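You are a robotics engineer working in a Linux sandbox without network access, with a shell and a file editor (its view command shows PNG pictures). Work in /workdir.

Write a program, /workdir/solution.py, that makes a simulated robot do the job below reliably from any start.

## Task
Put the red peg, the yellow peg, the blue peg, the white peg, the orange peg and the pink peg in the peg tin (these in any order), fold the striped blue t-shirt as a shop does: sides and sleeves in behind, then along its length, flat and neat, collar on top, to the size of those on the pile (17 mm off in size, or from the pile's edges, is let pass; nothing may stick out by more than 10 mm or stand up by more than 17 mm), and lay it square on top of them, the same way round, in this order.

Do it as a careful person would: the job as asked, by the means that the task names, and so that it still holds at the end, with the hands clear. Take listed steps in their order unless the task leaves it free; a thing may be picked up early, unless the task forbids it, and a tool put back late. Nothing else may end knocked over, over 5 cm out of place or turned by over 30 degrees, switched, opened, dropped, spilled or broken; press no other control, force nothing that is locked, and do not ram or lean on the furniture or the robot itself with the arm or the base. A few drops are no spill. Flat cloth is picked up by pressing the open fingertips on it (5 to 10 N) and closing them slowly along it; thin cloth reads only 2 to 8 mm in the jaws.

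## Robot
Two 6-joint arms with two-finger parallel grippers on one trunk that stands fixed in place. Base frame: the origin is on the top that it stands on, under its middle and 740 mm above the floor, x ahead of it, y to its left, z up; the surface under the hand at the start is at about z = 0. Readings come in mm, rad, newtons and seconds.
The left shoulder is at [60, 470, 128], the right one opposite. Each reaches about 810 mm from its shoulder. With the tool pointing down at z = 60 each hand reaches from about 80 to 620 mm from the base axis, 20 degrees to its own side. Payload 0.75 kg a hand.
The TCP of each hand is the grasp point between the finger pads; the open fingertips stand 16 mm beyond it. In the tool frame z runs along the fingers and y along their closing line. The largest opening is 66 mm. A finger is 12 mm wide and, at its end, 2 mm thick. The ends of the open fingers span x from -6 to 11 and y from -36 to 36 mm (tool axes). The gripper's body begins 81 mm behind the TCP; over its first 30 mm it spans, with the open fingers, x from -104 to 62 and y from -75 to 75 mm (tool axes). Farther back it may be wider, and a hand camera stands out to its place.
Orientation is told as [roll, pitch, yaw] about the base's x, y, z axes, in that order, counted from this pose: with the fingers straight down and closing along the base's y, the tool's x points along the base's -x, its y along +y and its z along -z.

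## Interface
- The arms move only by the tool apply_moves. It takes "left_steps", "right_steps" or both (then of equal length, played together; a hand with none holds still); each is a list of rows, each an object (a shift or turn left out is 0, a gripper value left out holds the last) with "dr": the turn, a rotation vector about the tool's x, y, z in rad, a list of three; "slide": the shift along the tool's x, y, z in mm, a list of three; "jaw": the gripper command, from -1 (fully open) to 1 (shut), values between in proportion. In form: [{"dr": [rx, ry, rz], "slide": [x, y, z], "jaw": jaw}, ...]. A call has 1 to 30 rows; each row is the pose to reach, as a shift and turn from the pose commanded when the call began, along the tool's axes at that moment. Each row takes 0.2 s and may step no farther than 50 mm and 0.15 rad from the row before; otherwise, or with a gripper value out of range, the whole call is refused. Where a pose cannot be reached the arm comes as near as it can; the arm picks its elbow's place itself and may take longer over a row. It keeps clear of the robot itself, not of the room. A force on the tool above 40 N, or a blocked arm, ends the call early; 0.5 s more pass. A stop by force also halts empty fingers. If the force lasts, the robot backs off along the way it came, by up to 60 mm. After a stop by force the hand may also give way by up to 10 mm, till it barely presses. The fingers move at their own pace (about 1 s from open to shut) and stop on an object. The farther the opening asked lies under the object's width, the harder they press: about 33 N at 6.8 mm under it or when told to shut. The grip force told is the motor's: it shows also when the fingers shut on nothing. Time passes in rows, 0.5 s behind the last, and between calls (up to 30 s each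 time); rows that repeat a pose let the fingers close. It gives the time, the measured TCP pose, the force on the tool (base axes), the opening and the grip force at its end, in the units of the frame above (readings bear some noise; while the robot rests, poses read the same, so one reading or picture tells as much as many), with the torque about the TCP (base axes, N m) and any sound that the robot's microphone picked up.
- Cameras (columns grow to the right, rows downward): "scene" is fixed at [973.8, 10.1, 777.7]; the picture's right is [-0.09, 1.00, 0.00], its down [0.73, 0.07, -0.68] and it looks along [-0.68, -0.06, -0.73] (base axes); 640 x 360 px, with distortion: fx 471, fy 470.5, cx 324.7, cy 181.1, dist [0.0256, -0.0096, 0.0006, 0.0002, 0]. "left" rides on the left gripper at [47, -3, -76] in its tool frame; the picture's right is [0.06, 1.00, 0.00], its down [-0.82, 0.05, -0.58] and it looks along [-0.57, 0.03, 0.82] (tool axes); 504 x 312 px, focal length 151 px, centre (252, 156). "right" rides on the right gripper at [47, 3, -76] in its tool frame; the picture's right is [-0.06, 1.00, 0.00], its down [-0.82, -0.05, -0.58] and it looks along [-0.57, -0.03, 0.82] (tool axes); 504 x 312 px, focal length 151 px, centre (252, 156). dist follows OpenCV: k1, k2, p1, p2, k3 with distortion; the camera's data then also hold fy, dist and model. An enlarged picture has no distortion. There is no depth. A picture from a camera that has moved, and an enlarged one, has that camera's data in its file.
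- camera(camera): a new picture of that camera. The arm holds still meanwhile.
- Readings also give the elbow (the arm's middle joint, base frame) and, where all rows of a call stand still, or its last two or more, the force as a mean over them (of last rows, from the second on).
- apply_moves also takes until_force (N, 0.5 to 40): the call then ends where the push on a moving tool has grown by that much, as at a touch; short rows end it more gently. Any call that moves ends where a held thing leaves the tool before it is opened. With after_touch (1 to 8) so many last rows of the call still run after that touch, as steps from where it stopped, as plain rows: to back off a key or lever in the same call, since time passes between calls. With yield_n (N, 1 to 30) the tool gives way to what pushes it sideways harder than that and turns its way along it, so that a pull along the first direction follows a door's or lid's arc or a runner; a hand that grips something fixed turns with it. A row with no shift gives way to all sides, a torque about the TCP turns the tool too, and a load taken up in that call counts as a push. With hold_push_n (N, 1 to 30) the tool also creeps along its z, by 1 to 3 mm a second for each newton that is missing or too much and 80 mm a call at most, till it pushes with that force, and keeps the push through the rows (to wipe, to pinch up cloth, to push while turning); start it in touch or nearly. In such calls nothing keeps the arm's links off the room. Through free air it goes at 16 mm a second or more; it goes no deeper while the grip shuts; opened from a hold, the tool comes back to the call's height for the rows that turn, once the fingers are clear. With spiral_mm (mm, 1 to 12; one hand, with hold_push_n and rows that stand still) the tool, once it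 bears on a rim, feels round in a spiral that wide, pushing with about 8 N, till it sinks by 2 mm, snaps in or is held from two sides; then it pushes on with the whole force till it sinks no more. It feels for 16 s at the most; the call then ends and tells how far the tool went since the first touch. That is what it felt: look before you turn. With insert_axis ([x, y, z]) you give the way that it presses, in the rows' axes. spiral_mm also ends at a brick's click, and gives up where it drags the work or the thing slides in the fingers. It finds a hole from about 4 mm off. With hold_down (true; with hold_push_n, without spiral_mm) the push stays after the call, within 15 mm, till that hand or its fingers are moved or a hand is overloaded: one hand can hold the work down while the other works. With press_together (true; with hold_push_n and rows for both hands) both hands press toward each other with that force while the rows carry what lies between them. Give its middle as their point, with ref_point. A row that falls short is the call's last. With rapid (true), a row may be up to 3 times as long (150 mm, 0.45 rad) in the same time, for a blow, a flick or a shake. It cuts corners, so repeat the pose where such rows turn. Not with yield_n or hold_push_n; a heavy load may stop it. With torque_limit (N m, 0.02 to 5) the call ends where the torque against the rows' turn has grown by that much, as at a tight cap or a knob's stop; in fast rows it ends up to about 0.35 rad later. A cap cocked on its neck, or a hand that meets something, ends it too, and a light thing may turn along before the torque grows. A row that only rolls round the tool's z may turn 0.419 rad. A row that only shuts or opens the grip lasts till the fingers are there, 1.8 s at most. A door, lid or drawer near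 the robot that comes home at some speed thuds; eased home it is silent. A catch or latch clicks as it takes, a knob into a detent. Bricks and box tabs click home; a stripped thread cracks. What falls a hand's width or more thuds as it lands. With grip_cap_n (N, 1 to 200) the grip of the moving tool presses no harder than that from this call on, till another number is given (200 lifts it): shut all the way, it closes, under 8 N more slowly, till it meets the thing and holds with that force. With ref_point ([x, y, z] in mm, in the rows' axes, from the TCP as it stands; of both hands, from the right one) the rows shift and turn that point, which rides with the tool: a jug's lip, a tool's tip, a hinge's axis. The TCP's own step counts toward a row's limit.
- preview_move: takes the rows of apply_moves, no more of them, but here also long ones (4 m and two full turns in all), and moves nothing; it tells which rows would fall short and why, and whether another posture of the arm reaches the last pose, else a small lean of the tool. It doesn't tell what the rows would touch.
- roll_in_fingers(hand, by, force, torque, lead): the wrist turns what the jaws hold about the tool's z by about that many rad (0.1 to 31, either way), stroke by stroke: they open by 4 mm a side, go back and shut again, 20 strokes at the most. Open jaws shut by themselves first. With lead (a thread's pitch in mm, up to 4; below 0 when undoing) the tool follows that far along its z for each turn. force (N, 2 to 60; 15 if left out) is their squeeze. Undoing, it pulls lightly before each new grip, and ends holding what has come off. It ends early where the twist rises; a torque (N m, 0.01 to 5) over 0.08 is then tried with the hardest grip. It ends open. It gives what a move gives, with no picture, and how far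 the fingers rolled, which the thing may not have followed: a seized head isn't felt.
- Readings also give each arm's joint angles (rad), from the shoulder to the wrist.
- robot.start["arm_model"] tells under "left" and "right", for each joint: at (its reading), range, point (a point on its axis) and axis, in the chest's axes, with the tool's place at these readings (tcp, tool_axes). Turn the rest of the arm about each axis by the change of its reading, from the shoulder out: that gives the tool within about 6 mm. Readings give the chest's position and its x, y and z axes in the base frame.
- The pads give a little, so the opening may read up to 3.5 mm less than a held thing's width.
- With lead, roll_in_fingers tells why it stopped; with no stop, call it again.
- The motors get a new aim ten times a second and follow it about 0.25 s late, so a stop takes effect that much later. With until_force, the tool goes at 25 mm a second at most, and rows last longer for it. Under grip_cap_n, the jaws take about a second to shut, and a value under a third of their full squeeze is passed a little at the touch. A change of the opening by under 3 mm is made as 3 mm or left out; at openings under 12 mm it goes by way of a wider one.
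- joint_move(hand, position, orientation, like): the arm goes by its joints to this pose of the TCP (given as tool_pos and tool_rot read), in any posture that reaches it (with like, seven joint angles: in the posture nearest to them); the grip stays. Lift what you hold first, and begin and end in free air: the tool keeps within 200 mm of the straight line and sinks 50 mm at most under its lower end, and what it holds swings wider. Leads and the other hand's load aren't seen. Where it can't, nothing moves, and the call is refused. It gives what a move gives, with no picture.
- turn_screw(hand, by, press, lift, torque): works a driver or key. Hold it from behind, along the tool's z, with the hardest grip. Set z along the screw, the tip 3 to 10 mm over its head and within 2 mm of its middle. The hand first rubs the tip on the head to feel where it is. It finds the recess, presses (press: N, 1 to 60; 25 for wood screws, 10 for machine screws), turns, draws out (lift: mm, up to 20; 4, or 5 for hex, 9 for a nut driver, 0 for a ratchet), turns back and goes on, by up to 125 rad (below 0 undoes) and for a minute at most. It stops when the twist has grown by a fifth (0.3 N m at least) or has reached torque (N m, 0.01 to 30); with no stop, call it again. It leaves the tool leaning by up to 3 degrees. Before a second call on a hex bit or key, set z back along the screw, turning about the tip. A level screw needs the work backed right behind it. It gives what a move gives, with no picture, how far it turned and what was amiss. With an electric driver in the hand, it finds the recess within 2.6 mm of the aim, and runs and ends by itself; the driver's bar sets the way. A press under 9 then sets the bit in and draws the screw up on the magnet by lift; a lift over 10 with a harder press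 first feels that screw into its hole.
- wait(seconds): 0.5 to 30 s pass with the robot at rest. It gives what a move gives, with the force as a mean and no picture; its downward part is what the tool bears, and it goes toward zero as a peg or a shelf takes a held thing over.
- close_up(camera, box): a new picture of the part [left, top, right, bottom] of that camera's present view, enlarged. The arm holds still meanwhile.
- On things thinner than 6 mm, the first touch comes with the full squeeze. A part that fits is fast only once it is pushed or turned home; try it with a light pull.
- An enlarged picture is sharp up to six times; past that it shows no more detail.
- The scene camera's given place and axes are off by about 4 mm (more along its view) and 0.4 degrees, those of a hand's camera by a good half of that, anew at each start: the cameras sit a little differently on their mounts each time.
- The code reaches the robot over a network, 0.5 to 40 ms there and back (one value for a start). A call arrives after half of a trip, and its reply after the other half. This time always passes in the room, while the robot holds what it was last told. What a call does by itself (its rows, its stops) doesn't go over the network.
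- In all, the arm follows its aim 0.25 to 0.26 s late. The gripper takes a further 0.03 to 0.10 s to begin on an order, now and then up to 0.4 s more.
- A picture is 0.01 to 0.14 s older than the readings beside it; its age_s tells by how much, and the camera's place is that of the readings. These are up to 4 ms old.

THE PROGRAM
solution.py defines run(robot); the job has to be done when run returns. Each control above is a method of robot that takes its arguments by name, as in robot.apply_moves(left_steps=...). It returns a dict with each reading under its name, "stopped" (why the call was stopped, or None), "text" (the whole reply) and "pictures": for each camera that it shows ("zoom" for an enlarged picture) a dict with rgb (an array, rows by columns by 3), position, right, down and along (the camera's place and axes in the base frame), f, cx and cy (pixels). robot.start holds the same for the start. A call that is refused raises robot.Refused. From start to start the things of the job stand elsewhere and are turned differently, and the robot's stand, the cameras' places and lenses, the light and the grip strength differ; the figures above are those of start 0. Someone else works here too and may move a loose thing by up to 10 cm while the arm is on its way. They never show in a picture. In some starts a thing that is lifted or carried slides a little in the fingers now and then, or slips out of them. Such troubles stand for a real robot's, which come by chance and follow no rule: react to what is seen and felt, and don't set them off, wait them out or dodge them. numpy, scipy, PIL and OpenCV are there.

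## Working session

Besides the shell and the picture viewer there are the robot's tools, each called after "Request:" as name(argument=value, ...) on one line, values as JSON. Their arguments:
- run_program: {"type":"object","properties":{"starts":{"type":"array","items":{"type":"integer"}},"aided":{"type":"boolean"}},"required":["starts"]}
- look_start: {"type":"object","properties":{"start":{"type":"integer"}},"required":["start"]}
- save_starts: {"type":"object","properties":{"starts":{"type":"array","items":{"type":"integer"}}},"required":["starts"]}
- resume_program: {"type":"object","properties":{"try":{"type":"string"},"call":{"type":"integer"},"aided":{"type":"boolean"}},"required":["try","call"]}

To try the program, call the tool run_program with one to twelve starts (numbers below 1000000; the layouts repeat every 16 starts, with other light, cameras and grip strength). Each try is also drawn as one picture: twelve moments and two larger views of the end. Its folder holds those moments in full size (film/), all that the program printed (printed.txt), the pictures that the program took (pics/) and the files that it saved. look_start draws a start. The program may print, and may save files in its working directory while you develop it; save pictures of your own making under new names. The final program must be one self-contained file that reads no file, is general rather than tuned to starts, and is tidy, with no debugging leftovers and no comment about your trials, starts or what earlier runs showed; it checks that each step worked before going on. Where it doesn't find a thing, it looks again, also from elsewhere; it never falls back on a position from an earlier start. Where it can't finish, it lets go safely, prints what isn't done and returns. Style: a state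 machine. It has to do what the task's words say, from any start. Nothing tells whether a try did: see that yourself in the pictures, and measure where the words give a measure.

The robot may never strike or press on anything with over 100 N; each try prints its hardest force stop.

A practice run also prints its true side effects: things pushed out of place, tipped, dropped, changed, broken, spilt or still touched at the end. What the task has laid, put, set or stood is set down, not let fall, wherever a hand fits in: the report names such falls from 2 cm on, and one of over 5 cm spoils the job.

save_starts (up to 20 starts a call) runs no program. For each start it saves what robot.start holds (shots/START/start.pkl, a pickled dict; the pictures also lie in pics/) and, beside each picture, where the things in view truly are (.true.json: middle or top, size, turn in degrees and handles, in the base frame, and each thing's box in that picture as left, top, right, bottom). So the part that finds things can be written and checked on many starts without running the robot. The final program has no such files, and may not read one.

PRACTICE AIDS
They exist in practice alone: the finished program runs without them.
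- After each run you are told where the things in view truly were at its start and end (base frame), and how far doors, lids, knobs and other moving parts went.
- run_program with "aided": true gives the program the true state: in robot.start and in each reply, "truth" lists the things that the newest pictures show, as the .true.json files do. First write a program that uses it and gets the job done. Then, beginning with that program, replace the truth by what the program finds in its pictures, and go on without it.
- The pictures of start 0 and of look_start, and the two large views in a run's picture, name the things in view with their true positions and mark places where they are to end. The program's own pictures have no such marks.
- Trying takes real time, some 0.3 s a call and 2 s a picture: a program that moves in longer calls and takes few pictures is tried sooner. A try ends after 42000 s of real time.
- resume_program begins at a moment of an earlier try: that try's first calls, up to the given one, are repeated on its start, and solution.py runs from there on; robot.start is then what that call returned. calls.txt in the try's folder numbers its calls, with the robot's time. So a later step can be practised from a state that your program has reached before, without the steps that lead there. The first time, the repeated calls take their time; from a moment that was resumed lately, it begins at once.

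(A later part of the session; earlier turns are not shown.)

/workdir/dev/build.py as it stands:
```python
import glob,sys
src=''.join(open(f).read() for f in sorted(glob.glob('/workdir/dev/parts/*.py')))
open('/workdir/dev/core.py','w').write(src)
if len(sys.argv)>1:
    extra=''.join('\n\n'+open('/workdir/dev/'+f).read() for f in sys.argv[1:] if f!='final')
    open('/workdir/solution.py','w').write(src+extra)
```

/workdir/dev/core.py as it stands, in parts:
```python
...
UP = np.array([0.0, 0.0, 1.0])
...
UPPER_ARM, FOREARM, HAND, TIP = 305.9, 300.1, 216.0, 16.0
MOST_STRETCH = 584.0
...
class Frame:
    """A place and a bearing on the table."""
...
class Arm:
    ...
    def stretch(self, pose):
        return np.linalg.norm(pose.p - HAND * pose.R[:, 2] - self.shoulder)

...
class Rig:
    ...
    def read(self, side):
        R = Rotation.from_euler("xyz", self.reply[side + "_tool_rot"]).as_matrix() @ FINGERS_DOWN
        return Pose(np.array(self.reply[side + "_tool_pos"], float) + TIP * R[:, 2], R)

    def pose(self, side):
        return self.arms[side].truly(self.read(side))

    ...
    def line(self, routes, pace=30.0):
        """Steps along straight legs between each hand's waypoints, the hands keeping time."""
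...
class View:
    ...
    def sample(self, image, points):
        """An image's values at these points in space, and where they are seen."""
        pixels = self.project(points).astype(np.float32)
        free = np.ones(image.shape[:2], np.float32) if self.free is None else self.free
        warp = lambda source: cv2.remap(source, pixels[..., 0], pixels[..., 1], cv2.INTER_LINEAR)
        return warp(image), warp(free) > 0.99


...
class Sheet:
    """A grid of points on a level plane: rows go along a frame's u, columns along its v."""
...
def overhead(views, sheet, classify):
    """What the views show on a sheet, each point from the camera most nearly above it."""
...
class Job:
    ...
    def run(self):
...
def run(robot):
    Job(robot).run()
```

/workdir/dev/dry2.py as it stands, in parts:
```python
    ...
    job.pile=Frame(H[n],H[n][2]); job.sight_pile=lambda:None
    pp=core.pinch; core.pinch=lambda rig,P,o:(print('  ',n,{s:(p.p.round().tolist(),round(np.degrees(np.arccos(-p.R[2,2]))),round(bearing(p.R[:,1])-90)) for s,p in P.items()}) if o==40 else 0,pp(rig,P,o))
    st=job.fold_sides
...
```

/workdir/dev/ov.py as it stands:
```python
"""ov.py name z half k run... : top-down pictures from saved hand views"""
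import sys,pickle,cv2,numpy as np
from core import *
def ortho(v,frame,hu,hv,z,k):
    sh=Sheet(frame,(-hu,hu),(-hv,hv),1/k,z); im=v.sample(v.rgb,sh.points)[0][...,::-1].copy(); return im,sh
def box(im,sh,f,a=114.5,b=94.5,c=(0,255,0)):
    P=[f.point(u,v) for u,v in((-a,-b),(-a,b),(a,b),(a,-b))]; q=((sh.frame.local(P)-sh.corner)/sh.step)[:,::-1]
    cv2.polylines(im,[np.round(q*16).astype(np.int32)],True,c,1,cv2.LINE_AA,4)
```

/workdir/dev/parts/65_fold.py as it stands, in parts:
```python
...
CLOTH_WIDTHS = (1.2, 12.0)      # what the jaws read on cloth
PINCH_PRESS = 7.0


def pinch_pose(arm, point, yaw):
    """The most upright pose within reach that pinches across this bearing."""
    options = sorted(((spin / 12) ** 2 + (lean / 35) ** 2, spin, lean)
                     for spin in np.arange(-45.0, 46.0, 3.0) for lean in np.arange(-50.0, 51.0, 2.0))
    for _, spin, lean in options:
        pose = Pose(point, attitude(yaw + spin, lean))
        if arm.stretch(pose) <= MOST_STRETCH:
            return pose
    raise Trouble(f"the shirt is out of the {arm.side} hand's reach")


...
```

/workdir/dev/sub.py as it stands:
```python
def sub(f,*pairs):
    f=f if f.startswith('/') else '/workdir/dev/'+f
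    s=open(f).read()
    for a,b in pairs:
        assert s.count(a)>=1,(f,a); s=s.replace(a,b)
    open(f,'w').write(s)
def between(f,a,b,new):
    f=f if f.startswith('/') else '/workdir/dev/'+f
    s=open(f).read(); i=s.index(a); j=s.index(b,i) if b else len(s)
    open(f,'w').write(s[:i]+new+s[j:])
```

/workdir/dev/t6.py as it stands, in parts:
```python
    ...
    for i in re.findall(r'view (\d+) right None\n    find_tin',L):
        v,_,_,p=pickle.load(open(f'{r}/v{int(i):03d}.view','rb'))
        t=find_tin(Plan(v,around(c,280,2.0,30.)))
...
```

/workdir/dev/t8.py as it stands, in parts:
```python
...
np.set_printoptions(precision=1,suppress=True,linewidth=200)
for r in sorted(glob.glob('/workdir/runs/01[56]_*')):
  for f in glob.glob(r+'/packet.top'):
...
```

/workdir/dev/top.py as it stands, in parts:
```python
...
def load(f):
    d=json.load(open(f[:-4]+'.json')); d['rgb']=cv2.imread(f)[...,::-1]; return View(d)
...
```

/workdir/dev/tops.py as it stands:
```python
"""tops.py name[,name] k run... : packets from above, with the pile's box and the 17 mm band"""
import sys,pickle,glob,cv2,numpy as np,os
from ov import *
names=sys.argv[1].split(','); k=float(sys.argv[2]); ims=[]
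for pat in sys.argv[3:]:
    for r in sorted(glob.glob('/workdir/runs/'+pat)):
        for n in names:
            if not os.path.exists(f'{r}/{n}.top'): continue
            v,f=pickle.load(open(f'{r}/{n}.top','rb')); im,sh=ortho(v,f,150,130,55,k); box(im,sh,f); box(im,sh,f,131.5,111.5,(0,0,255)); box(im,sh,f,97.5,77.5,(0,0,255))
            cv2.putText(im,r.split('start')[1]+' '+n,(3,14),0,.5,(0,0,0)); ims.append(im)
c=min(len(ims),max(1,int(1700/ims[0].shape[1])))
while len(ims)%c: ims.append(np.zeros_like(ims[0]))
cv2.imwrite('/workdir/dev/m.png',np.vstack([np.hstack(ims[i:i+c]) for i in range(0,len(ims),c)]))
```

```bash
cd /workdir/dev; python3 - <<'E'
from sub import *
sub('parts/65_fold.py',('''        if arm.stretch(pose) <= MOST_STRETCH:''','''        if arm.stretch(pose) <= MOST_STRETCH and (pose.p - HAND * pose.R[:, 2])[0] > TRUNK_CLEARANCE:'''),('PINCH_PRESS = 7.0','PINCH_PRESS = 7.0\nTRUNK_CLEARANCE = 105.0'))
sub('dry2.py',('np.arccos(-p.R[2,2])','np.arccos(min(1,-p.R[2,2]))'))
E
python3 build.py; python3 dry2.py; grep -n "^   view" ../runs/016_start12/log.txt | head -1
```

```text
   0 {'right': ([166.0, 120.0, 3.0], 16, 15), 'left': ([547.0, 118.0, 3.0], 8, 0)}
0 ['put the pegs in the tin'] 89 [545.  40.   0.]
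   1 {'right': ([148.0, 66.0, 3.0], 0, -1), 'left': ([529.0, 56.0, 3.0], 18, -1)}
1 ['put the pegs in the tin'] 90 [545.  40.   0.]
   2 {'right': ([163.0, 120.0, 3.0], 16, 15), 'left': ([544.0, 121.0, 3.0], 8, 0)}
2 ['put the pegs in the tin'] 91 [545.  40.   0.]
   3 {'right': ([166.0, 120.0, 3.0], 16, 15), 'left': ([547.0, 120.0, 3.0], 8, 0)}
3 ['put the pegs in the tin'] 96 [545.  40.   0.]
   4 {'right': ([158.0, 120.0, 3.0], 14, 18), 'left': ([539.0, 118.0, 3.0], 6, 0)}
4 ['put the pegs in the tin'] 90 [545.  40.   0.]
   5 {'right': ([215.0, 72.0, 3.0], 0, -1), 'left': ([596.0, 67.0, 3.0], 32, -4)}
5 ['put the pegs in the tin'] 81 [545.  40.   0.]
   6 {'right': ([173.0, 65.0, 3.0], 0, -1), 'left': ([554.0, 57.0, 3.0], 24, -1)}
6 ['put the pegs in the tin'] 87 [545.  40.   0.]
   7 {'right': ([214.0, 18.0, 3.0], 0, 0), 'left': ([595.0, 18.0, 3.0], 44, -6)}
7 ['put the pegs in the tin'] 88 [545.  40.   0.]
   8 {'right': ([165.0, 118.0, 3.0], 16, 12), 'left': ([546.0, 118.0, 3.0], 8, 0)}
8 ['put the pegs in the tin'] 91 [545.  40.   0.]
   9 {'right': ([195.0, 54.0, 3.0], 0, 0), 'left': ([576.0, 54.0, 3.0], 30, -3)}
9 ['put the pegs in the tin'] 96 [545.  40.   0.]
   10 {'right': ([166.0, 119.0, 3.0], 16, 15), 'left': ([547.0, 117.0, 3.0], 10, 0)}
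10 ['put the pegs in the tin'] 90 [545.  40.   0.]
   11 {'right': ([165.0, 116.0, 3.0], 14, 12), 'left': ([546.0, 114.0, 3.0], 10, 0)}
11 ['put the pegs in the tin'] 76 [545.  40.   0.]
   12 {'right': ([163.0, 24.0, 3.0], 0, 1), 'left': ([544.0, 27.0, 3.0], 30, -2)}
12 ['put the pegs in the tin'] 88 [545.  40.   0.]
   13 {'right': ([240.0, 61.0, 3.0], 0, 1), 'left': ([621.0, 66.0, 3.0], 40, -2)}
13 ['put the pegs in the tin'] 90 [545.  40.   0.]
   14 {'right': ([161.0, 117.0, 3.0], 14, 16), 'left': ([542.0, 120.0, 3.0], 8, 1)}
14 ['put the pegs in the tin'] 91 [545.  40.   0.]
   15 {'right': ([166.0, 70.0, 3.0], 0, 0), 'left': ([547.0, 67.0, 3.0], 20, 0)}
15 ['put the pegs in the tin'] 81 [545.  40.   0.]
```

Request:
run_program(starts=[0,1,2,5,9,10,13,15], aided=true)

```text
start 0: the program ran to its end; ended at 311 s after 203 calls; force stops 0; side effects: none; picture: runs/018_start0/film.png
truly, at the start (base frame, mm): peg middle [577.0, -238.0, 8.0], turned -145.0 degrees; tin top [216.0, -165.0, 4.0], turned 92.0 degrees; peg middle [515.0, -13.0, 8.0], turned -68.0 degrees; peg middle [398.0, -289.0, 8.0], turned 73.0 degrees; peg middle [399.0, -114.0, 8.0], turned 79.0 degrees; peg middle [506.0, -268.0, 8.0], turned -100.0 degrees; peg middle [341.0, -158.0, 8.0], turned 75.0 degrees; striped blue t-shirt middle [334.0, 200.0, 2.0], its own corners (two of the hem, then the upper outer ends) [[565.0, 33.0, 2.0], [566.0, 366.0, 2.0], [219.0, 452.0, 3.0], [219.0, -52.0, 3.0]], the middle of its top edge [131.0, 200.0, 2.0], 100% lying open; peg tin middle [216.0, -165.0, 25.0], turned 92.0 degrees
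truly, at the end (base frame, mm): peg middle [208.0, -181.0, 29.0], turned -177.0 degrees; tin top [210.0, -166.0, 4.0], turned 92.0 degrees; peg middle [209.0, -143.0, 29.0], turned -177.0 degrees; peg middle [167.0, -167.0, 12.0], turned 91.0 degrees; peg middle [194.0, -166.0, 12.0], turned 92.0 degrees; peg middle [223.0, -165.0, 12.0], turned -88.0 degrees; peg middle [253.0, -164.0, 12.0], turned 92.0 degrees; striped blue t-shirt middle [405.0, 585.0, 57.0], its own corners (two of the hem, then the upper outer ends) [[311.0, 553.0, 46.0], [330.0, 607.0, 60.0], [360.0, 583.0, 50.0], [361.0, 633.0, 74.0]], the middle of its top edge [302.0, 594.0, 43.0], 27% lying open; peg tin middle [210.0, -166.0, 25.0], turned 92.0 degrees; folded cream t-shirt middle [400.0, 591.0, 31.0], turned 85.0 degrees; folded red t-shirt middle [395.0, 593.0, 10.0], turned 84.0 degrees
pick_peg: the yellow peg is not where it was seen
Done.

start 1: the program ran to its end; ended at 293 s after 191 calls; force stops 0; side effects: none; picture: runs/018_start1/film.png
truly, at the start (base frame, mm): peg middle [572.0, -274.0, 8.0], turned -136.0 degrees; tin top [210.0, -227.0, 4.0], turned 117.0 degrees; peg middle [491.0, -62.0, 8.0], turned -113.0 degrees; peg middle [496.0, -305.0, 8.0], turned 96.0 degrees; peg middle [402.0, -191.0, 8.0], turned 99.0 degrees; peg middle [364.0, -312.0, 8.0], turned -119.0 degrees; peg middle [467.0, -206.0, 8.0], turned 84.0 degrees; striped blue t-shirt middle [313.0, 146.0, 2.0], its own corners (two of the hem, then the upper outer ends) [[542.0, -24.0, 2.0], [547.0, 309.0, 2.0], [202.0, 400.0, 3.0], [195.0, -105.0, 3.0]], the middle of its top edge [110.0, 149.0, 2.0], 100% lying open; peg tin middle [210.0, -227.0, 25.0], turned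 117.0 degrees
truly, at the end (base frame, mm): peg middle [217.0, -246.0, 29.0], turned -153.0 degrees; tin top [210.0, -227.0, 4.0], turned 117.0 degrees; peg middle [200.0, -209.0, 29.0], turned -152.0 degrees; peg middle [195.0, -234.0, 12.0], turned 114.0 degrees; peg middle [248.0, -208.0, 12.0], turned 114.0 degrees; peg middle [171.0, -248.0, 12.0], turned -65.0 degrees; peg middle [222.0, -221.0, 12.0], turned 115.0 degrees; striped blue t-shirt middle [327.0, 594.0, 57.0], its own corners (two of the hem, then the upper outer ends) [[282.0, 534.0, 55.0], [246.0, 576.0, 55.0], [300.0, 579.0, 47.0], [253.0, 627.0, 69.0]], the middle of its top edge [229.0, 546.0, 43.0], 26% lying open; peg tin middle [210.0, -227.0, 25.0], turned 117.0 degrees; folded cream t-shirt middle [319.0, 594.0, 31.0], turned 118.0 degrees; folded red t-shirt middle [320.0, 590.0, 10.0], turned 117.0 degrees
Done.

start 2: the program ran to its end; ended at 286 s after 198 calls; force stops 0; side effects: wl pile was pushed out of place; picture: runs/018_start2/film.png
truly, at the start (base frame, mm): peg middle [560.0, -265.0, 8.0], turned 81.0 degrees; tin top [279.0, -174.0, 4.0], turned 126.0 degrees; peg middle [465.0, -18.0, 8.0], turned -86.0 degrees; peg middle [567.0, -147.0, 8.0], turned 63.0 degrees; peg middle [502.0, -179.0, 8.0], turned 75.0 degrees; peg middle [431.0, -256.0, 8.0], turned -88.0 degrees; peg middle [439.0, -115.0, 8.0], turned 91.0 degrees; striped blue t-shirt middle [334.0, 200.0, 2.0], its own corners (two of the hem, then the upper outer ends) [[565.0, 33.0, 2.0], [566.0, 366.0, 2.0], [219.0, 452.0, 3.0], [219.0, -52.0, 3.0]], the middle of its top edge [131.0, 200.0, 2.0], 100% lying open; peg tin middle [279.0, -174.0, 25.0], turned 126.0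 degrees
truly, at the end (base frame, mm): peg middle [287.0, -167.0, 12.0], turned 129.0 degrees; tin top [278.0, -173.0, 4.0], turned 126.0 degrees; peg middle [262.0, -157.0, 29.0], turned -144.0 degrees; peg middle [289.0, -189.0, 29.0], turned 36.0 degrees; peg middle [264.0, -183.0, 12.0], turned 124.0 degrees; peg middle [242.0, -201.0, 12.0], turned -53.0 degrees; peg middle [313.0, -151.0, 12.0], turned 128.0 degrees; striped blue t-shirt middle [414.0, 223.0, 54.0], its own corners (two of the hem, then the upper outer ends) [[299.0, 152.0, 16.0], [353.0, 244.0, 46.0], [347.0, 188.0, 53.0], [352.0, 283.0, 58.0]], the middle of its top edge [319.0, 280.0, 43.0], 31% lying open; folded cream t-shirt middle [420.0, 218.0, 31.0], turned 79.0 degrees; folded red t-shirt middle [418.0, 218.0, 10.0], turned 81.0 degrees; peg tin middle [278.0, -173.0, 25.0], turned 126.0 degrees
check_packet: the shirt reaches [8.0, -4.0, 10.0, 20.0] mm beyond the pile's edges
check_packet: the shirt reaches [8.0, -4.0, 10.0, 20.0] mm beyond the pile's edges
return_pile: a hand fell short of its goal
return_pile: a hand fell short of its goal
return_pile: a hand fell short of its goal
Not done: lay the folded shirt square on the pile; put the pile back in its place

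start 5: the program ran to its end; ended at 209 s after 157 calls; force stops 0; side effects: none; picture: runs/018_start5/film.png
truly, at the start (base frame, mm): peg middle [620.0, -318.0, 8.0], turned 88.0 degrees; tin top [282.0, -254.0, 4.0], turned 125.0 degrees; peg middle [591.0, -67.0, 8.0], turned -79.0 degrees; peg middle [612.0, -221.0, 8.0], turned 79.0 degrees; peg middle [546.0, -176.0, 8.0], turned 90.0 degrees; peg middle [430.0, -209.0, 8.0], turned -89.0 degrees; peg middle [462.0, -67.0, 8.0], turned 143.0 degrees; striped blue t-shirt middle [384.0, 150.0, 2.0], its own corners (two of the hem, then the upper outer ends) [[615.0, -17.0, 2.0], [616.0, 316.0, 2.0], [269.0, 402.0, 3.0], [269.0, -102.0, 3.0]], the middle of its top edge [181.0, 150.0, 2.0], 100% lying open; peg tin middle [282.0, -254.0, 25.0], turned 125.0 degrees
truly, at the end (base frame, mm): peg middle [291.0, -246.0, 12.0], turned 122.0 degrees; tin top [282.0, -254.0, 4.0], turned 125.0 degrees; peg middle [270.0, -238.0, 29.0], turned -146.0 degrees; peg middle [291.0, -272.0, 29.0], turned 34.0 degrees; peg middle [316.0, -231.0, 12.0], turned 126.0 degrees; peg middle [243.0, -281.0, 12.0], turned -54.0 degrees; peg middle [266.0, -265.0, 12.0], turned -57.0 degrees; striped blue t-shirt middle [309.0, 40.0, 7.0], its own corners (two of the hem, then the upper outer ends) [[541.0, 22.0, 2.0], [532.0, 39.0, 2.0], [187.0, -24.0, 1.0], [203.0, 117.0, 6.0]], the middle of its top edge [110.0, 34.0, 2.0], 48% lying open; folded cream t-shirt middle [351.0, 577.0, 31.0], turned 63.0 degrees; folded red t-shirt middle [343.0, 573.0, 10.0], turned 61.0 degrees; peg tin middle [282.0, -254.0, 25.0], turned 125.0 degrees
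fetch_pile: a hand fell short of its goal
fetch_pile: a hand fell short of its goal
fetch_pile: a hand fell short of its goal
Not done: lay the folded shirt square on the pile

start 9: the program ran to its end; ended at 321 s after 203 calls; force stops 0; side effects: none; picture: runs/018_start9/film.png
truly, at the start (base frame, mm): peg middle [638.0, -274.0, 8.0], turned 95.0 degrees; tin top [250.0, -209.0, 4.0], turned 102.0 degrees; peg middle [586.0, -67.0, 8.0], turned -85.0 degrees; peg middle [581.0, -333.0, 8.0], turned 106.0 degrees; peg middle [572.0, -211.0, 8.0], turned 106.0 degrees; peg middle [397.0, -257.0, 8.0], turned -74.0 degrees; peg middle [428.0, -152.0, 8.0], turned 81.0 degrees; striped blue t-shirt middle [367.0, 137.0, 2.0], its own corners (two of the hem, then the upper outer ends) [[598.0, -26.0, 7.0], [598.0, 304.0, 2.0], [252.0, 389.0, 2.0], [253.0, -116.0, 3.0]], the middle of its top edge [164.0, 137.0, 2.0], 100% lying open; peg tin middle [250.0, -209.0, 25.0], turned 102.0 degrees
truly, at the end (base frame, mm): peg middle [254.0, -227.0, 29.0], turned 13.0 degrees; tin top [250.0, -209.0, 4.0], turned 102.0 degrees; peg middle [264.0, -185.0, 29.0], turned -166.0 degrees; peg middle [236.0, -212.0, 12.0], turned -78.0 degrees; peg middle [265.0, -206.0, 12.0], turned 101.0 degrees; peg middle [208.0, -221.0, 12.0], turned -78.0 degrees; peg middle [292.0, -200.0, 12.0], turned 101.0 degrees; striped blue t-shirt middle [432.0, 582.0, 59.0], its own corners (two of the hem, then the upper outer ends) [[399.0, 523.0, 49.0], [349.0, 581.0, 57.0], [400.0, 556.0, 59.0], [361.0, 611.0, 73.0]], the middle of its top edge [333.0, 537.0, 43.0], 26% lying open; peg tin middle [250.0, -209.0, 25.0], turned 102.0 degrees;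 folded cream t-shirt middle [427.0, 575.0, 31.0], turned 120.0 degrees; folded red t-shirt middle [425.0, 573.0, 10.0], turned 119.0 degrees
Done.

start 10: the program ran to its end; ended at 301 s after 193 calls; force stops 0; side effects: none; picture: runs/018_start10/film.png
truly, at the start (base frame, mm): peg middle [565.0, -211.0, 8.0], turned 87.0 degrees; tin top [200.0, -184.0, 4.0], turned 89.0 degrees; peg middle [546.0, -28.0, 8.0], turned 98.0 degrees; peg middle [505.0, -253.0, 8.0], turned 81.0 degrees; peg middle [525.0, -141.0, 8.0], turned 88.0 degrees; peg middle [338.0, -148.0, 8.0], turned -105.0 degrees; peg middle [446.0, -47.0, 8.0], turned 68.0 degrees; striped blue t-shirt middle [334.0, 200.0, 2.0], its own corners (two of the hem, then the upper outer ends) [[565.0, 33.0, 2.0], [566.0, 366.0, 2.0], [219.0, 452.0, 3.0], [219.0, -52.0, 3.0]], the middle of its top edge [131.0, 200.0, 2.0], 100% lying open; peg tin middle [200.0, -184.0, 25.0], turned 89.0 degrees
truly, at the end (base frame, mm): peg middle [186.0, -184.0, 12.0], turned 91.0 degrees; tin top [200.0, -184.0, 4.0], turned 89.0 degrees; peg middle [215.0, -164.0, 29.0], turned 0.0 degrees; peg middle [243.0, -185.0, 12.0], turned 89.0 degrees; peg middle [213.0, -183.0, 12.0], turned 92.0 degrees; peg middle [158.0, -184.0, 12.0], turned -89.0 degrees; peg middle [197.0, -201.0, 29.0], turned -2.0 degrees; striped blue t-shirt middle [423.0, 579.0, 56.0], its own corners (two of the hem, then the upper outer ends) [[351.0, 515.0, 46.0], [339.0, 575.0, 53.0], [380.0, 575.0, 57.0], [375.0, 629.0, 68.0]], the middle of its top edge [314.0, 562.0, 43.0], 28% lying open; peg tin middle [200.0, -184.0, 25.0], turned 89.0 degrees; folded cream t-shirt middle [414.0, 579.0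, 31.0], turned 101.0 degrees; folded red t-shirt middle [409.0, 568.0, 10.0], turned 101.0 degrees
Done.

start 13: the program ran to its end; ended at 300 s after 198 calls; force stops 0; side effects: none; picture: runs/018_start13/film.png
truly, at the start (base frame, mm): peg middle [611.0, -312.0, 8.0], turned 79.0 degrees; tin top [357.0, -237.0, 4.0], turned 78.0 degrees; peg middle [536.0, -67.0, 8.0], turned -113.0 degrees; peg middle [562.0, -327.0, 8.0], turned 84.0 degrees; peg middle [624.0, -85.0, 8.0], turned 70.0 degrees; peg middle [571.0, -206.0, 8.0], turned -116.0 degrees; peg middle [485.0, -77.0, 8.0], turned 92.0 degrees; striped blue t-shirt middle [407.0, 142.0, 2.0], its own corners (two of the hem, then the upper outer ends) [[642.0, -20.0, 2.0], [635.0, 313.0, 2.0], [288.0, 392.0, 2.0], [297.0, -113.0, 3.0]], the middle of its top edge [204.0, 138.0, 2.0], 100% lying open; peg tin middle [357.0, -237.0, 25.0], turned 78.0 degrees
truly, at the end (base frame, mm): peg middle [398.0, -245.0, 12.0], turned 80.0 degrees; tin top [357.0, -237.0, 4.0], turned 78.0 degrees; peg middle [364.0, -256.0, 29.0], turned 170.0 degrees; peg middle [311.0, -226.0, 12.0], turned 80.0 degrees; peg middle [364.0, -215.0, 29.0], turned -11.0 degrees; peg middle [340.0, -234.0, 12.0], turned -103.0 degrees; peg middle [369.0, -240.0, 12.0], turned 80.0 degrees; striped blue t-shirt middle [435.0, 587.0, 57.0], its own corners (two of the hem, then the upper outer ends) [[361.0, 504.0, 46.0], [350.0, 600.0, 46.0], [386.0, 518.0, 63.0], [379.0, 631.0, 74.0]], the middle of its top edge [333.0, 549.0, 43.0], 26% lying open; peg tin middle [357.0, -237.0, 25.0], turned 78.0 degrees; folded cream t-shirt middle [431.0, 581.0, 31.0], turned 111.0 degrees; folded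 red t-shirt middle [433.0, 577.0, 10.0], turned 111.0 degrees
fetch_pile: a hand fell short of its goal
Done.

start 15: the program ran to its end; ended at 278 s after 197 calls; force stops 0; side effects: wl pile was pushed out of place; picture: runs/018_start15/film.png
truly, at the start (base frame, mm): peg middle [569.0, -291.0, 8.0], turned 51.0 degrees; tin top [174.0, -209.0, 4.0], turned 83.0 degrees; peg middle [570.0, -152.0, 8.0], turned -90.0 degrees; peg middle [395.0, -225.0, 8.0], turned 74.0 degrees; peg middle [516.0, -72.0, 8.0], turned 88.0 degrees; peg middle [406.0, -329.0, 8.0], turned -52.0 degrees; peg middle [465.0, -195.0, 8.0], turned 98.0 degrees; striped blue t-shirt middle [334.0, 150.0, 2.0], its own corners (two of the hem, then the upper outer ends) [[565.0, -17.0, 2.0], [566.0, 316.0, 2.0], [219.0, 402.0, 3.0], [219.0, -102.0, 3.0]], the middle of its top edge [131.0, 150.0, 2.0], 100% lying open; peg tin middle [174.0, -209.0, 25.0], turned 83.0 degrees
truly, at the end (base frame, mm): peg middle [186.0, -210.0, 12.0], turned 84.0 degrees; tin top [174.0, -209.0, 4.0], turned 83.0 degrees; peg middle [184.0, -230.0, 29.0], turned 173.0 degrees; peg middle [215.0, -213.0, 12.0], turned 84.0 degrees; peg middle [174.0, -187.0, 29.0], turned -6.0 degrees; peg middle [126.0, -204.0, 12.0], turned 84.0 degrees; peg middle [156.0, -205.0, 12.0], turned 81.0 degrees; striped blue t-shirt middle [295.0, 237.0, 57.0], its own corners (two of the hem, then the upper outer ends) [[213.0, 221.0, 55.0], [203.0, 250.0, 57.0], [263.0, 226.0, 52.0], [279.0, 312.0, 54.0]], the middle of its top edge [188.0, 257.0, 43.0], 25% lying open; folded cream t-shirt middle [287.0, 236.0, 31.0], turned 88.0 degrees; folded red t-shirt middle [280.0, 237.0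, 10.0], turned 89.0 degrees; peg tin middle [174.0, -209.0, 25.0], turned 83.0 degrees
return_pile: a hand fell short of its goal
return_pile: a hand fell short of its goal
return_pile: a hand fell short of its goal
Not done: put the pile back in its place
```

```bash
cd /workdir/runs; for s in 2 5 15 13; do echo == $s; sed -n '/^fold_sides/,$p' 018_start$s/log.txt | grep -v "view \|foll" | cut -c1-190; done
```

```text
== 2
fold_sides 155.6 rt=457
    locate_open_shirt (566,206,0)
    shut t=171.0 rt=551 l p=[543.8 117.4   7.1] e=[-0.8 -3.2  4.1] er=[-0.2 -0.3 -0.2] F=[-8.7  5.6 11.4] w=5.3
    shut t=171.0 rt=551 r p=[163.3 118.8   4.9] e=[-0.2 -0.5  1.9] er=[ 0.2 -0.6  0.3] F=[-1.4 10.5 14.1] w=4.5
    laid t=184.2 rt=863 l p=[526.  -30.3  15.6] e=[2.3 2.4 3.6] er=[ 0.1 -0.4 -0.3] F=[-9.9 16.8  3.8] w=4.5
    laid t=184.2 rt=863 r p=[142.8 -27.5   9.5] e=[ 4.  -2.6 -2.5] er=[-0.5 -0.2 -0.2] F=[ 2.4 12.5 -1.8] w=3.8
check_strip 186.5 rt=931
    measure_strip (556,48,1) 426.0 160.0
fetch_pile 190.3 rt=944
    find_pile (393,597,20)
    plan_strokes [(-90, 372, -27), (180, 152, 10)]
    push_pile (433,231,-7)
    find_pile (436,238,-4)
    plan_strokes [(180, 156, 7)]
    push_pile (280,240,2)
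    find_pile (268,243,-0)
    plan_strokes []
fold_onto_pile 216.0 rt=1053
    shut t=224.3 rt=1169 l p=[337.6  77.1   9.8] e=[ 0.5 -2.5  3.8] er=[-0.9 -0.1  0.4] F=[ 3.8 -4.6 12.9] w=7.0
    shut t=224.3 rt=1169 r p=[343.5  10.4  17.6] e=[ 5.2  0.7 11.6] er=[ 1.1 -0.4 -0.7] F=[-2.5 -3.1 22.2] w=3.2
check_packet 237.5 rt=1582
    measure_packet [ 8.5 -3.5  9.5 19.5]
PRINT check_packet: the shirt reaches [8.0, -4.0, 10.0, 20.0] mm beyond the pile's edges
check_packet 241.7 rt=1595
    measure_packet [ 8.5 -4.5  9.5 19.5]
PRINT check_packet: the shirt reaches [8.0, -4.0, 10.0, 20.0] mm beyond the pile's edges
return_pile 244.0 rt=1602
  T packet top 77.0 open 0.31 own [[160, 157, 17], [198, 255, 47], [202, 198, 54], [191, 292, 60]] neck [160.0, 285.0, 43.0] 
  T patted top 77.0 open 0.31 own [[160, 156, 17], [198, 255, 47], [201, 198, 54], [191, 292, 59]] neck [159.0, 285.0, 43.0] 
    plan_strokes [(0, 149, -12), (90, 375, 31)]
    push_pile (416,227,-12)
    find_loaded_pile (411,220,-22)
    plan_strokes [(90, 231, 33), (90, 156, 9)]
PRINT return_pile: a hand fell short of its goal
return_pile 279.8 rt=1825
    plan_strokes [(90, 231, 33), (90, 156, 9)]
PRINT return_pile: a hand fell short of its goal
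return_pile 282.5 rt=1833
    plan_strokes [(90, 231, 33), (90, 156, 9)]
PRINT return_pile: a hand fell short of its goal
PRINT Not done: lay the folded shirt square on the pile; put the pile back in its place
  P end folded cream t-shirt [420.0, 218.0, 31.0] 79.0
  P end folded red t-shirt [418.0, 218.0, 10.0] 81.0
  T end top 77.0 open 0.31 own [[299, 152, 16], [353, 244, 46], [347, 188, 53], [352, 283, 58]] neck [319.0, 280.0, 43.0] 
== 5
fold_sides 159.1 rt=497
    locate_open_shirt (619,151,-1)
    shut t=173.7 rt=610 l p=[597.3  68.3  10. ] e=[ 1.7 -1.   7. ] er=[ 0.  -1.3 -0.2] F=[-4.6  4.7 11.4] w=4.6
    shut t=173.7 rt=610 r p=[213.8  73.7   0.7] e=[-0.8 -1.  -2.3] er=[-0.3  0.  -0.1] F=[ -2.6 -11.8   6.3] w=3.8
    laid t=186.5 rt=947 l p=[523.  -28.4  15.5] e=[-0.8  1.3  3.5] er=[ 0.1 -0.2 -0.2] F=[-11.1  17.    2.6] w=4.3
    laid t=186.5 rt=947 r p=[139.4 -22.    9.5] e=[ 0.6 -0.1 -2.5] er=[-0.4 -0.3  0.1] F=[ 1.9 12.1 -2.8] w=3.6
check_strip 189.0 rt=1000
    measure_strip (546,36,-2) 423.0 168.0
fetch_pile 192.8 rt=1013
    find_pile (355,578,-26)
    find_pile (355,578,-27)
    plan_strokes [(-90, 357, 29)]
PRINT fetch_pile: a hand fell short of its goal
fetch_pile 199.3 rt=1034
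    find_pile (355,579,-26)
    plan_strokes [(-90, 357, 28)]
PRINT fetch_pile: a hand fell short of its goal
fetch_pile 203.7 rt=1047
    find_pile (354,578,-26)
    plan_strokes [(-90, 356, 28)]
PRINT fetch_pile: a hand fell short of its goal
return_pile 208.0 rt=1061
    plan_strokes []
PRINT Not done: lay the folded shirt square on the pile
  P end folded cream t-shirt [351.0, 577.0, 31.0] 63.0
  P end folded red t-shirt [343.0, 573.0, 10.0] 61.0
  T end top 22.0 open 0.48 own [[541, 22, 2], [532, 39, 2], [187, -24, 1], [203, 117, 6]] neck [110.0, 34.0, 2.0] 
== 15
fold_sides 162.9 rt=492
    locate_open_shirt (570,151,-0)
    shut t=178.6 rt=625 l p=[546.2  69.    4.8] e=[-1.2  0.   1.8] er=[ 0.1 -0.7 -0.5] F=[ 8.  -8.  12.4] w=3.5
    shut t=178.6 rt=625 r p=[165.8  73.6   3.8] e=[-0.7  1.6  0.8] er=[0.3 0.1 0.2] F=[-0.8 -5.2 11.8] w=4.0
    laid t=191.3 rt=956 l p=[521.6 -26.7  14.9] e=[-2.1  2.9  2.9] er=[ 0.3 -0.2 -0.2] F=[-11.9  18.    0.8] w=3.1
    laid t=191.3 rt=956 r p=[141.3 -19.1  10. ] e=[ 2.4  2.8 -2. ] er=[-0.2 -0.1 -0.1] F=[ 2.  13.4 -2.1] w=3.9
check_strip 194.4 rt=1024
    measure_strip (549,48,0) 425.0 164.0
fetch_pile 198.2 rt=1036
    find_pile (313,586,-10)
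    find_pile (312,586,-12)
    plan_strokes [(0, 11, -2), (-90, 352, 13)]
    push_pile (323,584,-13)
    find_pile (334,583,-11)
    plan_strokes [(-90, 353, 7)]
    push_pile (287,234,-4)
    find_pile (291,237,-2)
    plan_strokes []
fold_onto_pile 223.6 rt=1128
    shut t=232.0 rt=1284 l p=[329.4  90.1   6.4] e=[-1.  -1.4  0.4] er=[-0.3  0.2 -0.1] F=[ 0.9 -1.6 12.5] w=7.0
    shut t=232.0 rt=1284 r p=[331.4   5.8  12.9] e=[0.6 2.3 6.9] er=[ 0.8 -0.2 -0.9] F=[-1.2 -1.  11.4] w=6.4
check_packet 244.7 rt=1664
    measure_packet [ 2.5 -2.5 -0.5 -1.5]
return_pile 247.9 rt=1676
  T packet top 81.0 open 0.24 own [[213, 221, 55], [204, 250, 57], [263, 226, 52], [280, 311, 54]] neck [188.0, 257.0, 43.0] 
  T patted top 81.0 open 0.25 own [[213, 221, 55], [203, 250, 57], [263, 226, 52], [279, 312, 54]] neck [188.0, 257.0, 43.0] 
    plan_strokes [(90, 349, -6)]
PRINT return_pile: a hand fell short of its goal
return_pile 271.3 rt=1802
    plan_strokes [(90, 349, -6)]
PRINT return_pile: a hand fell short of its goal
return_pile 274.9 rt=1811
    plan_strokes [(90, 349, -6)]
PRINT return_pile: a hand fell short of its goal
PRINT Not done: put the pile back in its place
  P end folded cream t-shirt [287.0, 236.0, 31.0] 88.0
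  P end folded red t-shirt [280.0, 237.0, 10.0] 89.0
  T end top 81.0 open 0.25 own [[213, 221, 55], [203, 250, 57], [263, 226, 52], [279, 312, 54]] neck [188.0, 257.0, 43.0] 
== 13
fold_sides 152.6 rt=472
    locate_open_shirt (643,150,1)
    shut t=166.9 rt=587 l p=[622.4  62.6  13. ] e=[ 1.2 -1.9 10. ] er=[-0.3 -1.6 -0.7] F=[ 8.4 -7.9 14. ] w=5.0
    shut t=166.9 rt=587 r p=[238.5  59.7   1.6] e=[-1.7 -0.6 -1.4] er=[-0.4  0.1 -0. ] F=[-0.9 -2.9 10.1] w=4.0
    laid t=179.9 rt=902 l p=[523.4 -32.7  16.6] e=[-0.3 -0.   4.6] er=[-0.3 -0.3  0.1] F=[-10.2  18.    3. ] w=4.0
    laid t=179.9 rt=902 r p=[141.6 -25.8   9.3] e=[ 2.8 -0.8 -2.7] er=[-0.4 -0.1  0.1] F=[ 0.9 11.9 -2.5] w=3.6
check_strip 182.1 rt=952
    measure_strip (546,41,-1) 423.0 161.0
fetch_pile 185.9 rt=965
    find_pile (426,574,19)
    plan_strokes [(180, 120, -25), (-90, 332, 3)]
PRINT fetch_pile: a hand fell short of its goal
fetch_pile 194.3 rt=993
    find_pile (394,561,17)
    plan_strokes [(-90, 340, -21), (180, 150, 5)]
    push_pile (430,225,-5)
    find_pile (435,231,-1)
    plan_strokes [(180, 155, 2)]
    push_pile (280,232,1)
    find_pile (271,234,-1)
    plan_strokes []
fold_onto_pile 218.5 rt=1077
    shut t=226.7 rt=1213 l p=[330.  76.  11.] e=[ 1.6 -2.9  5. ] er=[-0.9 -0.5  0. ] F=[-0.9 -1.  16. ] w=6.3
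    shut t=226.7 rt=1213 r p=[329.1   9.7  10.2] e=[1.4 1.9 4.2] er=[ 0.5 -0.2 -0.3] F=[ 1.4 -0.4 12.6] w=6.3
check_packet 238.7 rt=1573
    measure_packet [ 0.5  0.5 -4.5 12.5]
return_pile 242.0 rt=1583
  T packet top 81.0 open 0.25 own [[173, 186, 46], [201, 279, 46], [201, 190, 64], [239, 295, 74]] neck [167.0, 239.0, 43.0] 
  T patted top 81.0 open 0.25 own [[173, 186, 46], [201, 279, 46], [201, 190, 64], [239, 295, 74]] neck [167.0, 239.0, 43.0] 
    plan_strokes [(0, 154, -18), (90, 375, 38)]
    push_pile (421,206,-20)
    find_loaded_pile (427,217,-15)
    plan_strokes [(90, 79, 3), (90, 284, 31)]
    push_pile (445,294,-12)
    find_loaded_pile (449,307,-18)
    plan_strokes [(90, 274, 42)]
    push_pile (434,575,24)
    find_loaded_pile (431,591,20)
    plan_strokes []
PRINT Done.
  P end folded cream t-shirt [431.0, 581.0, 31.0] 111.0
  P end folded red t-shirt [433.0, 577.0, 10.0] 111.0
  T end top 80.0 open 0.26 own [[361, 504, 46], [350, 600, 46], [386, 518, 63], [379, 631, 74]] neck [333.0, 549.0, 43.0] 
```

```bash
cd /workdir/dev; python3 tops.py packet 1.4 '018_*'; grep -h "measure_packet\|measure_strip\|  T " ../runs/018_*/log.txt | cut -c1-150
```

```text
    measure_strip (558,37,-0) 417.0 178.0
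    measure_packet [-4.5 -5.5  6.5 -6.5]
  T packet top 81.0 open 0.26 own [[190, 186, 46], [204, 241, 61], [235, 220, 51], [233, 270, 74]] neck [177.0, 227.0, 43.0] 
  T patted top 81.0 open 0.27 own [[190, 186, 46], [203, 241, 61], [235, 220, 51], [232, 270, 75]] neck [177.0, 227.0, 43.0] 
  T end top 81.0 open 0.27 own [[311, 553, 46], [330, 607, 60], [360, 583, 50], [361, 633, 74]] neck [302.0, 594.0, 43.0] 
    measure_strip (550,41,-1) 425.5 168.0
    measure_packet [-1.5 -4.5  4.5 -8.5]
  T packet top 81.0 open 0.25 own [[203, 201, 56], [191, 254, 56], [239, 231, 47], [223, 296, 70]] neck [163.0, 236.0, 43.0] 
  T patted top 82.0 open 0.25 own [[203, 201, 56], [191, 254, 56], [239, 231, 47], [221, 296, 70]] neck [163.0, 236.0, 43.0] 
  T end top 81.0 open 0.26 own [[282, 534, 55], [246, 576, 55], [300, 579, 47], [253, 627, 69]] neck [229.0, 546.0, 43.0] 
    measure_strip (549,33,-2) 418.5 179.0
    measure_packet [-2.5 -3.5  4.5 -4.5]
  T packet top 77.0 open 0.27 own [[195, 186, 47], [196, 248, 57], [236, 239, 58], [245, 293, 68]] neck [172.0, 242.0, 43.0] 
  T patted top 77.0 open 0.27 own [[195, 186, 47], [196, 248, 55], [235, 239, 58], [243, 293, 68]] neck [172.0, 242.0, 43.0] 
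  T end top 77.0 open 0.28 own [[351, 515, 46], [339, 575, 53], [380, 575, 57], [375, 629, 68]] neck [314.0, 562.0, 43.0] 
    measure_strip (546,41,-1) 423.0 161.0
    measure_packet [ 0.5  0.5 -4.5 12.5]
  T packet top 81.0 open 0.25 own [[173, 186, 46], [201, 279, 46], [201, 190, 64], [239, 295, 74]] neck [167.0, 239.0, 43.0] 
  T patted top 81.0 open 0.25 own [[173, 186, 46], [201, 279, 46], [201, 190, 64], [239, 295, 74]] neck [167.0, 239.0, 43.0] 
  T end top 80.0 open 0.26 own [[361, 504, 46], [350, 600, 46], [386, 518, 63], [379, 631, 74]] neck [333.0, 549.0, 43.0] 
    measure_strip (549,48,0) 425.0 164.0
    measure_packet [ 2.5 -2.5 -0.5 -1.5]
  T packet top 81.0 open 0.24 own [[213, 221, 55], [204, 250, 57], [263, 226, 52], [280, 311, 54]] neck [188.0, 257.0, 43.0] 
  T patted top 81.0 open 0.25 own [[213, 221, 55], [203, 250, 57], [263, 226, 52], [279, 312, 54]] neck [188.0, 257.0, 43.0] 
  T end top 81.0 open 0.25 own [[213, 221, 55], [203, 250, 57], [263, 226, 52], [279, 312, 54]] neck [188.0, 257.0, 43.0] 
    measure_strip (556,48,1) 426.0 160.0
    measure_packet [ 8.5 -3.5  9.5 19.5]
    measure_packet [ 8.5 -4.5  9.5 19.5]
  T packet top 77.0 open 0.31 own [[160, 157, 17], [198, 255, 47], [202, 198, 54], [191, 292, 60]] neck [160.0, 285.0, 43.0] 
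  T patted top 77.0 open 0.31 own [[160, 156, 17], [198, 255, 47], [201, 198, 54], [191, 292, 59]] neck [159.0, 285.0, 43.0] 
  T end top 77.0 open 0.31 own [[299, 152, 16], [353, 244, 46], [347, 188, 53], [352, 283, 58]] neck [319.0, 280.0, 43.0] 
    measure_strip (546,36,-2) 423.0 168.0
  T end top 22.0 open 0.48 own [[541, 22, 2], [532, 39, 2], [187, -24, 1], [203, 117, 6]] neck [110.0, 34.0, 2.0] 
    measure_strip (551,47,1) 421.0 165.0
    measure_packet [-3.5 -2.5 -1.5  0.5]
  T packet top 84.0 open 0.25 own [[230, 200, 51], [213, 277, 62], [245, 229, 59], [237, 296, 74]] neck [180.0, 245.0, 43.0] 
  T patted top 84.0 open 0.25 own [[230, 201, 51], [212, 277, 62], [245, 229, 59], [237, 296, 74]] neck [180.0, 245.0, 43.0] 
  T end top 84.0 open 0.26 own [[399, 523, 49], [349, 581, 57], [400, 556, 59], [361, 611, 73]] neck [333.0, 537.0, 43.0] 
```

View /workdir/dev/m.png

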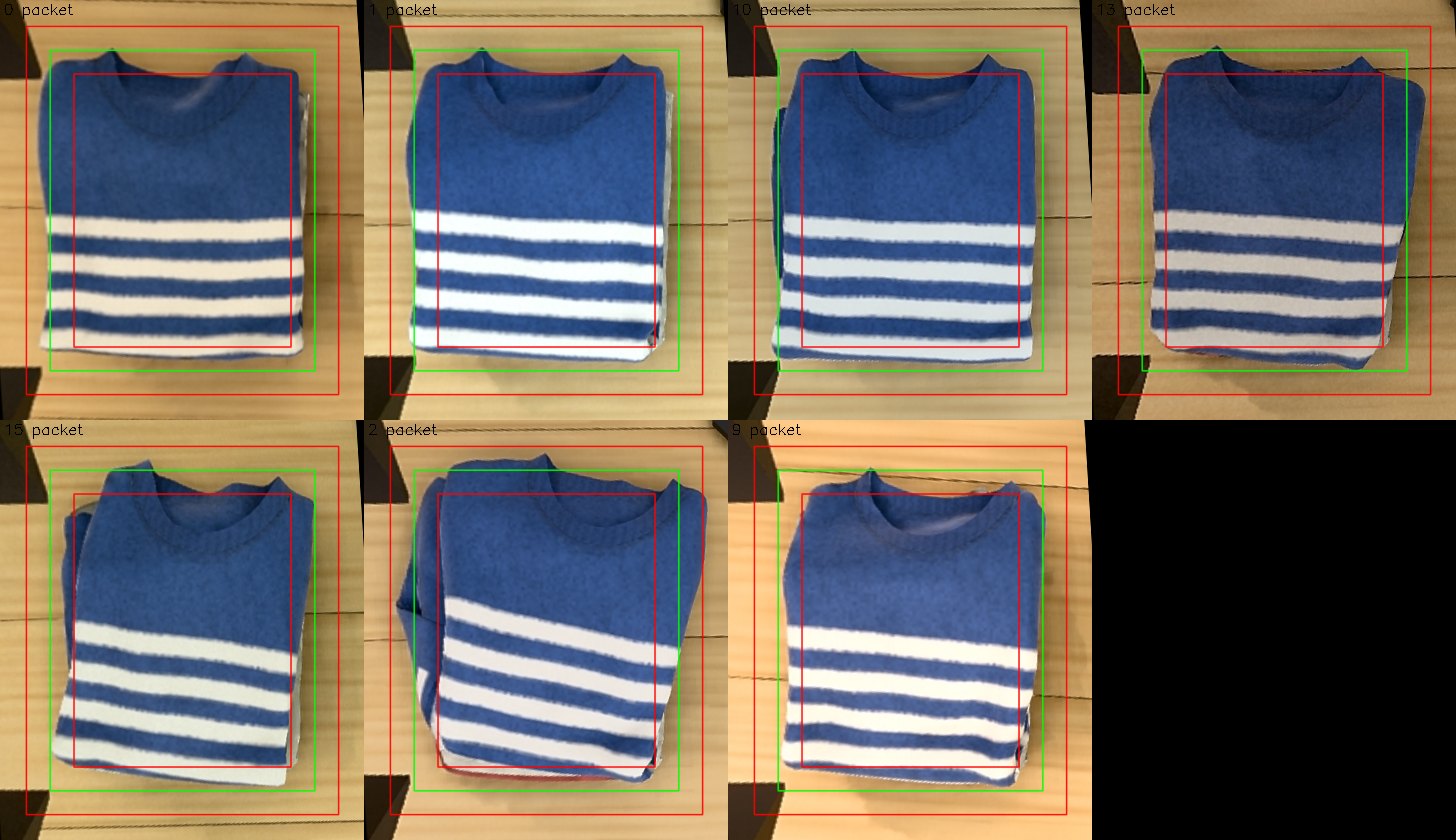

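```bash
cd /workdir/dev; cat > sides.py <<'E'
"""sides.py name run... : packets from the side, drawn on the pile's middle plane with height lines at 42, 63, 80"""
import sys,pickle,glob,cv2,numpy as np,os
from core import *
ims=[]
for pat in sys.argv[2:]:
  for r in sorted(glob.glob('/workdir/runs/'+pat)):
    fn=f'{r}/{sys.argv[1]}.side'
    if not os.path.exists(fn): continue
    v,f=pickle.load(open(fn,'rb')); k=2.6
    z,u=np.meshgrid(np.arange(110,-20,-1/k),np.arange(-160,160,1/k),indexing='ij'); P=f.origin+u[...,None]*f.u+z[...,None]*UP-40*f.v
    im=v.sample(v.rgb,P)[0][...,::-1].copy()
    for h in (42,63,80): cv2.line(im,(0,int((110-h)*k)),(2000,int((110-h)*k)),(0,255,0),1)
    cv2.putText(im,r.split('start')[1],(3,14),0,.5,(0,0,255)); ims.append(im)
while len(ims)%2: ims.append(ims[0]*0)
cv2.imwrite('m1.png',np.vstack([np.hstack(ims[i:i+2]) for i in range(0,len(ims),2)]))
E
python3 sides.py packet '018_*'
cat > strips.py <<'E'
"""strips.py run... : the strips from above"""
import sys,pickle,glob,cv2,numpy as np,re
from core import *
ims=[]
for pat in sys.argv[1:]:
  for r in sorted(glob.glob('/workdir/runs/'+pat)):
    m=re.search(r'view (\d+) left None\n   view (\d+) right None\n    measure_strip (.*)',open(r+'/log.txt').read())
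    if not m: continue
    vs=[pickle.load(open(f'{r}/v{int(i):03d}.view','rb'))[0] for i in m.groups()[:2]]
    sh=Sheet(Frame((545,40),-1),(-480,30),(-125,125),1/.85,9); im=overhead(vs,sh,lambda a:a.astype(np.float32))[0][...,::-1].astype(np.uint8).copy()
    for v in (-88,88): cv2.line(im,(int((v+125)*.85),0),(int((v+125)*.85),999),(0,255,0),1)
    cv2.putText(im,r.split('start')[1]+' '+m.group(3).split()[-1],(3,14),0,.5,(0,0,255)); ims.append(im)
cv2.imwrite('m.png',np.hstack(ims))
E
python3 strips.py '018_*'
```

```text
(no output)
```

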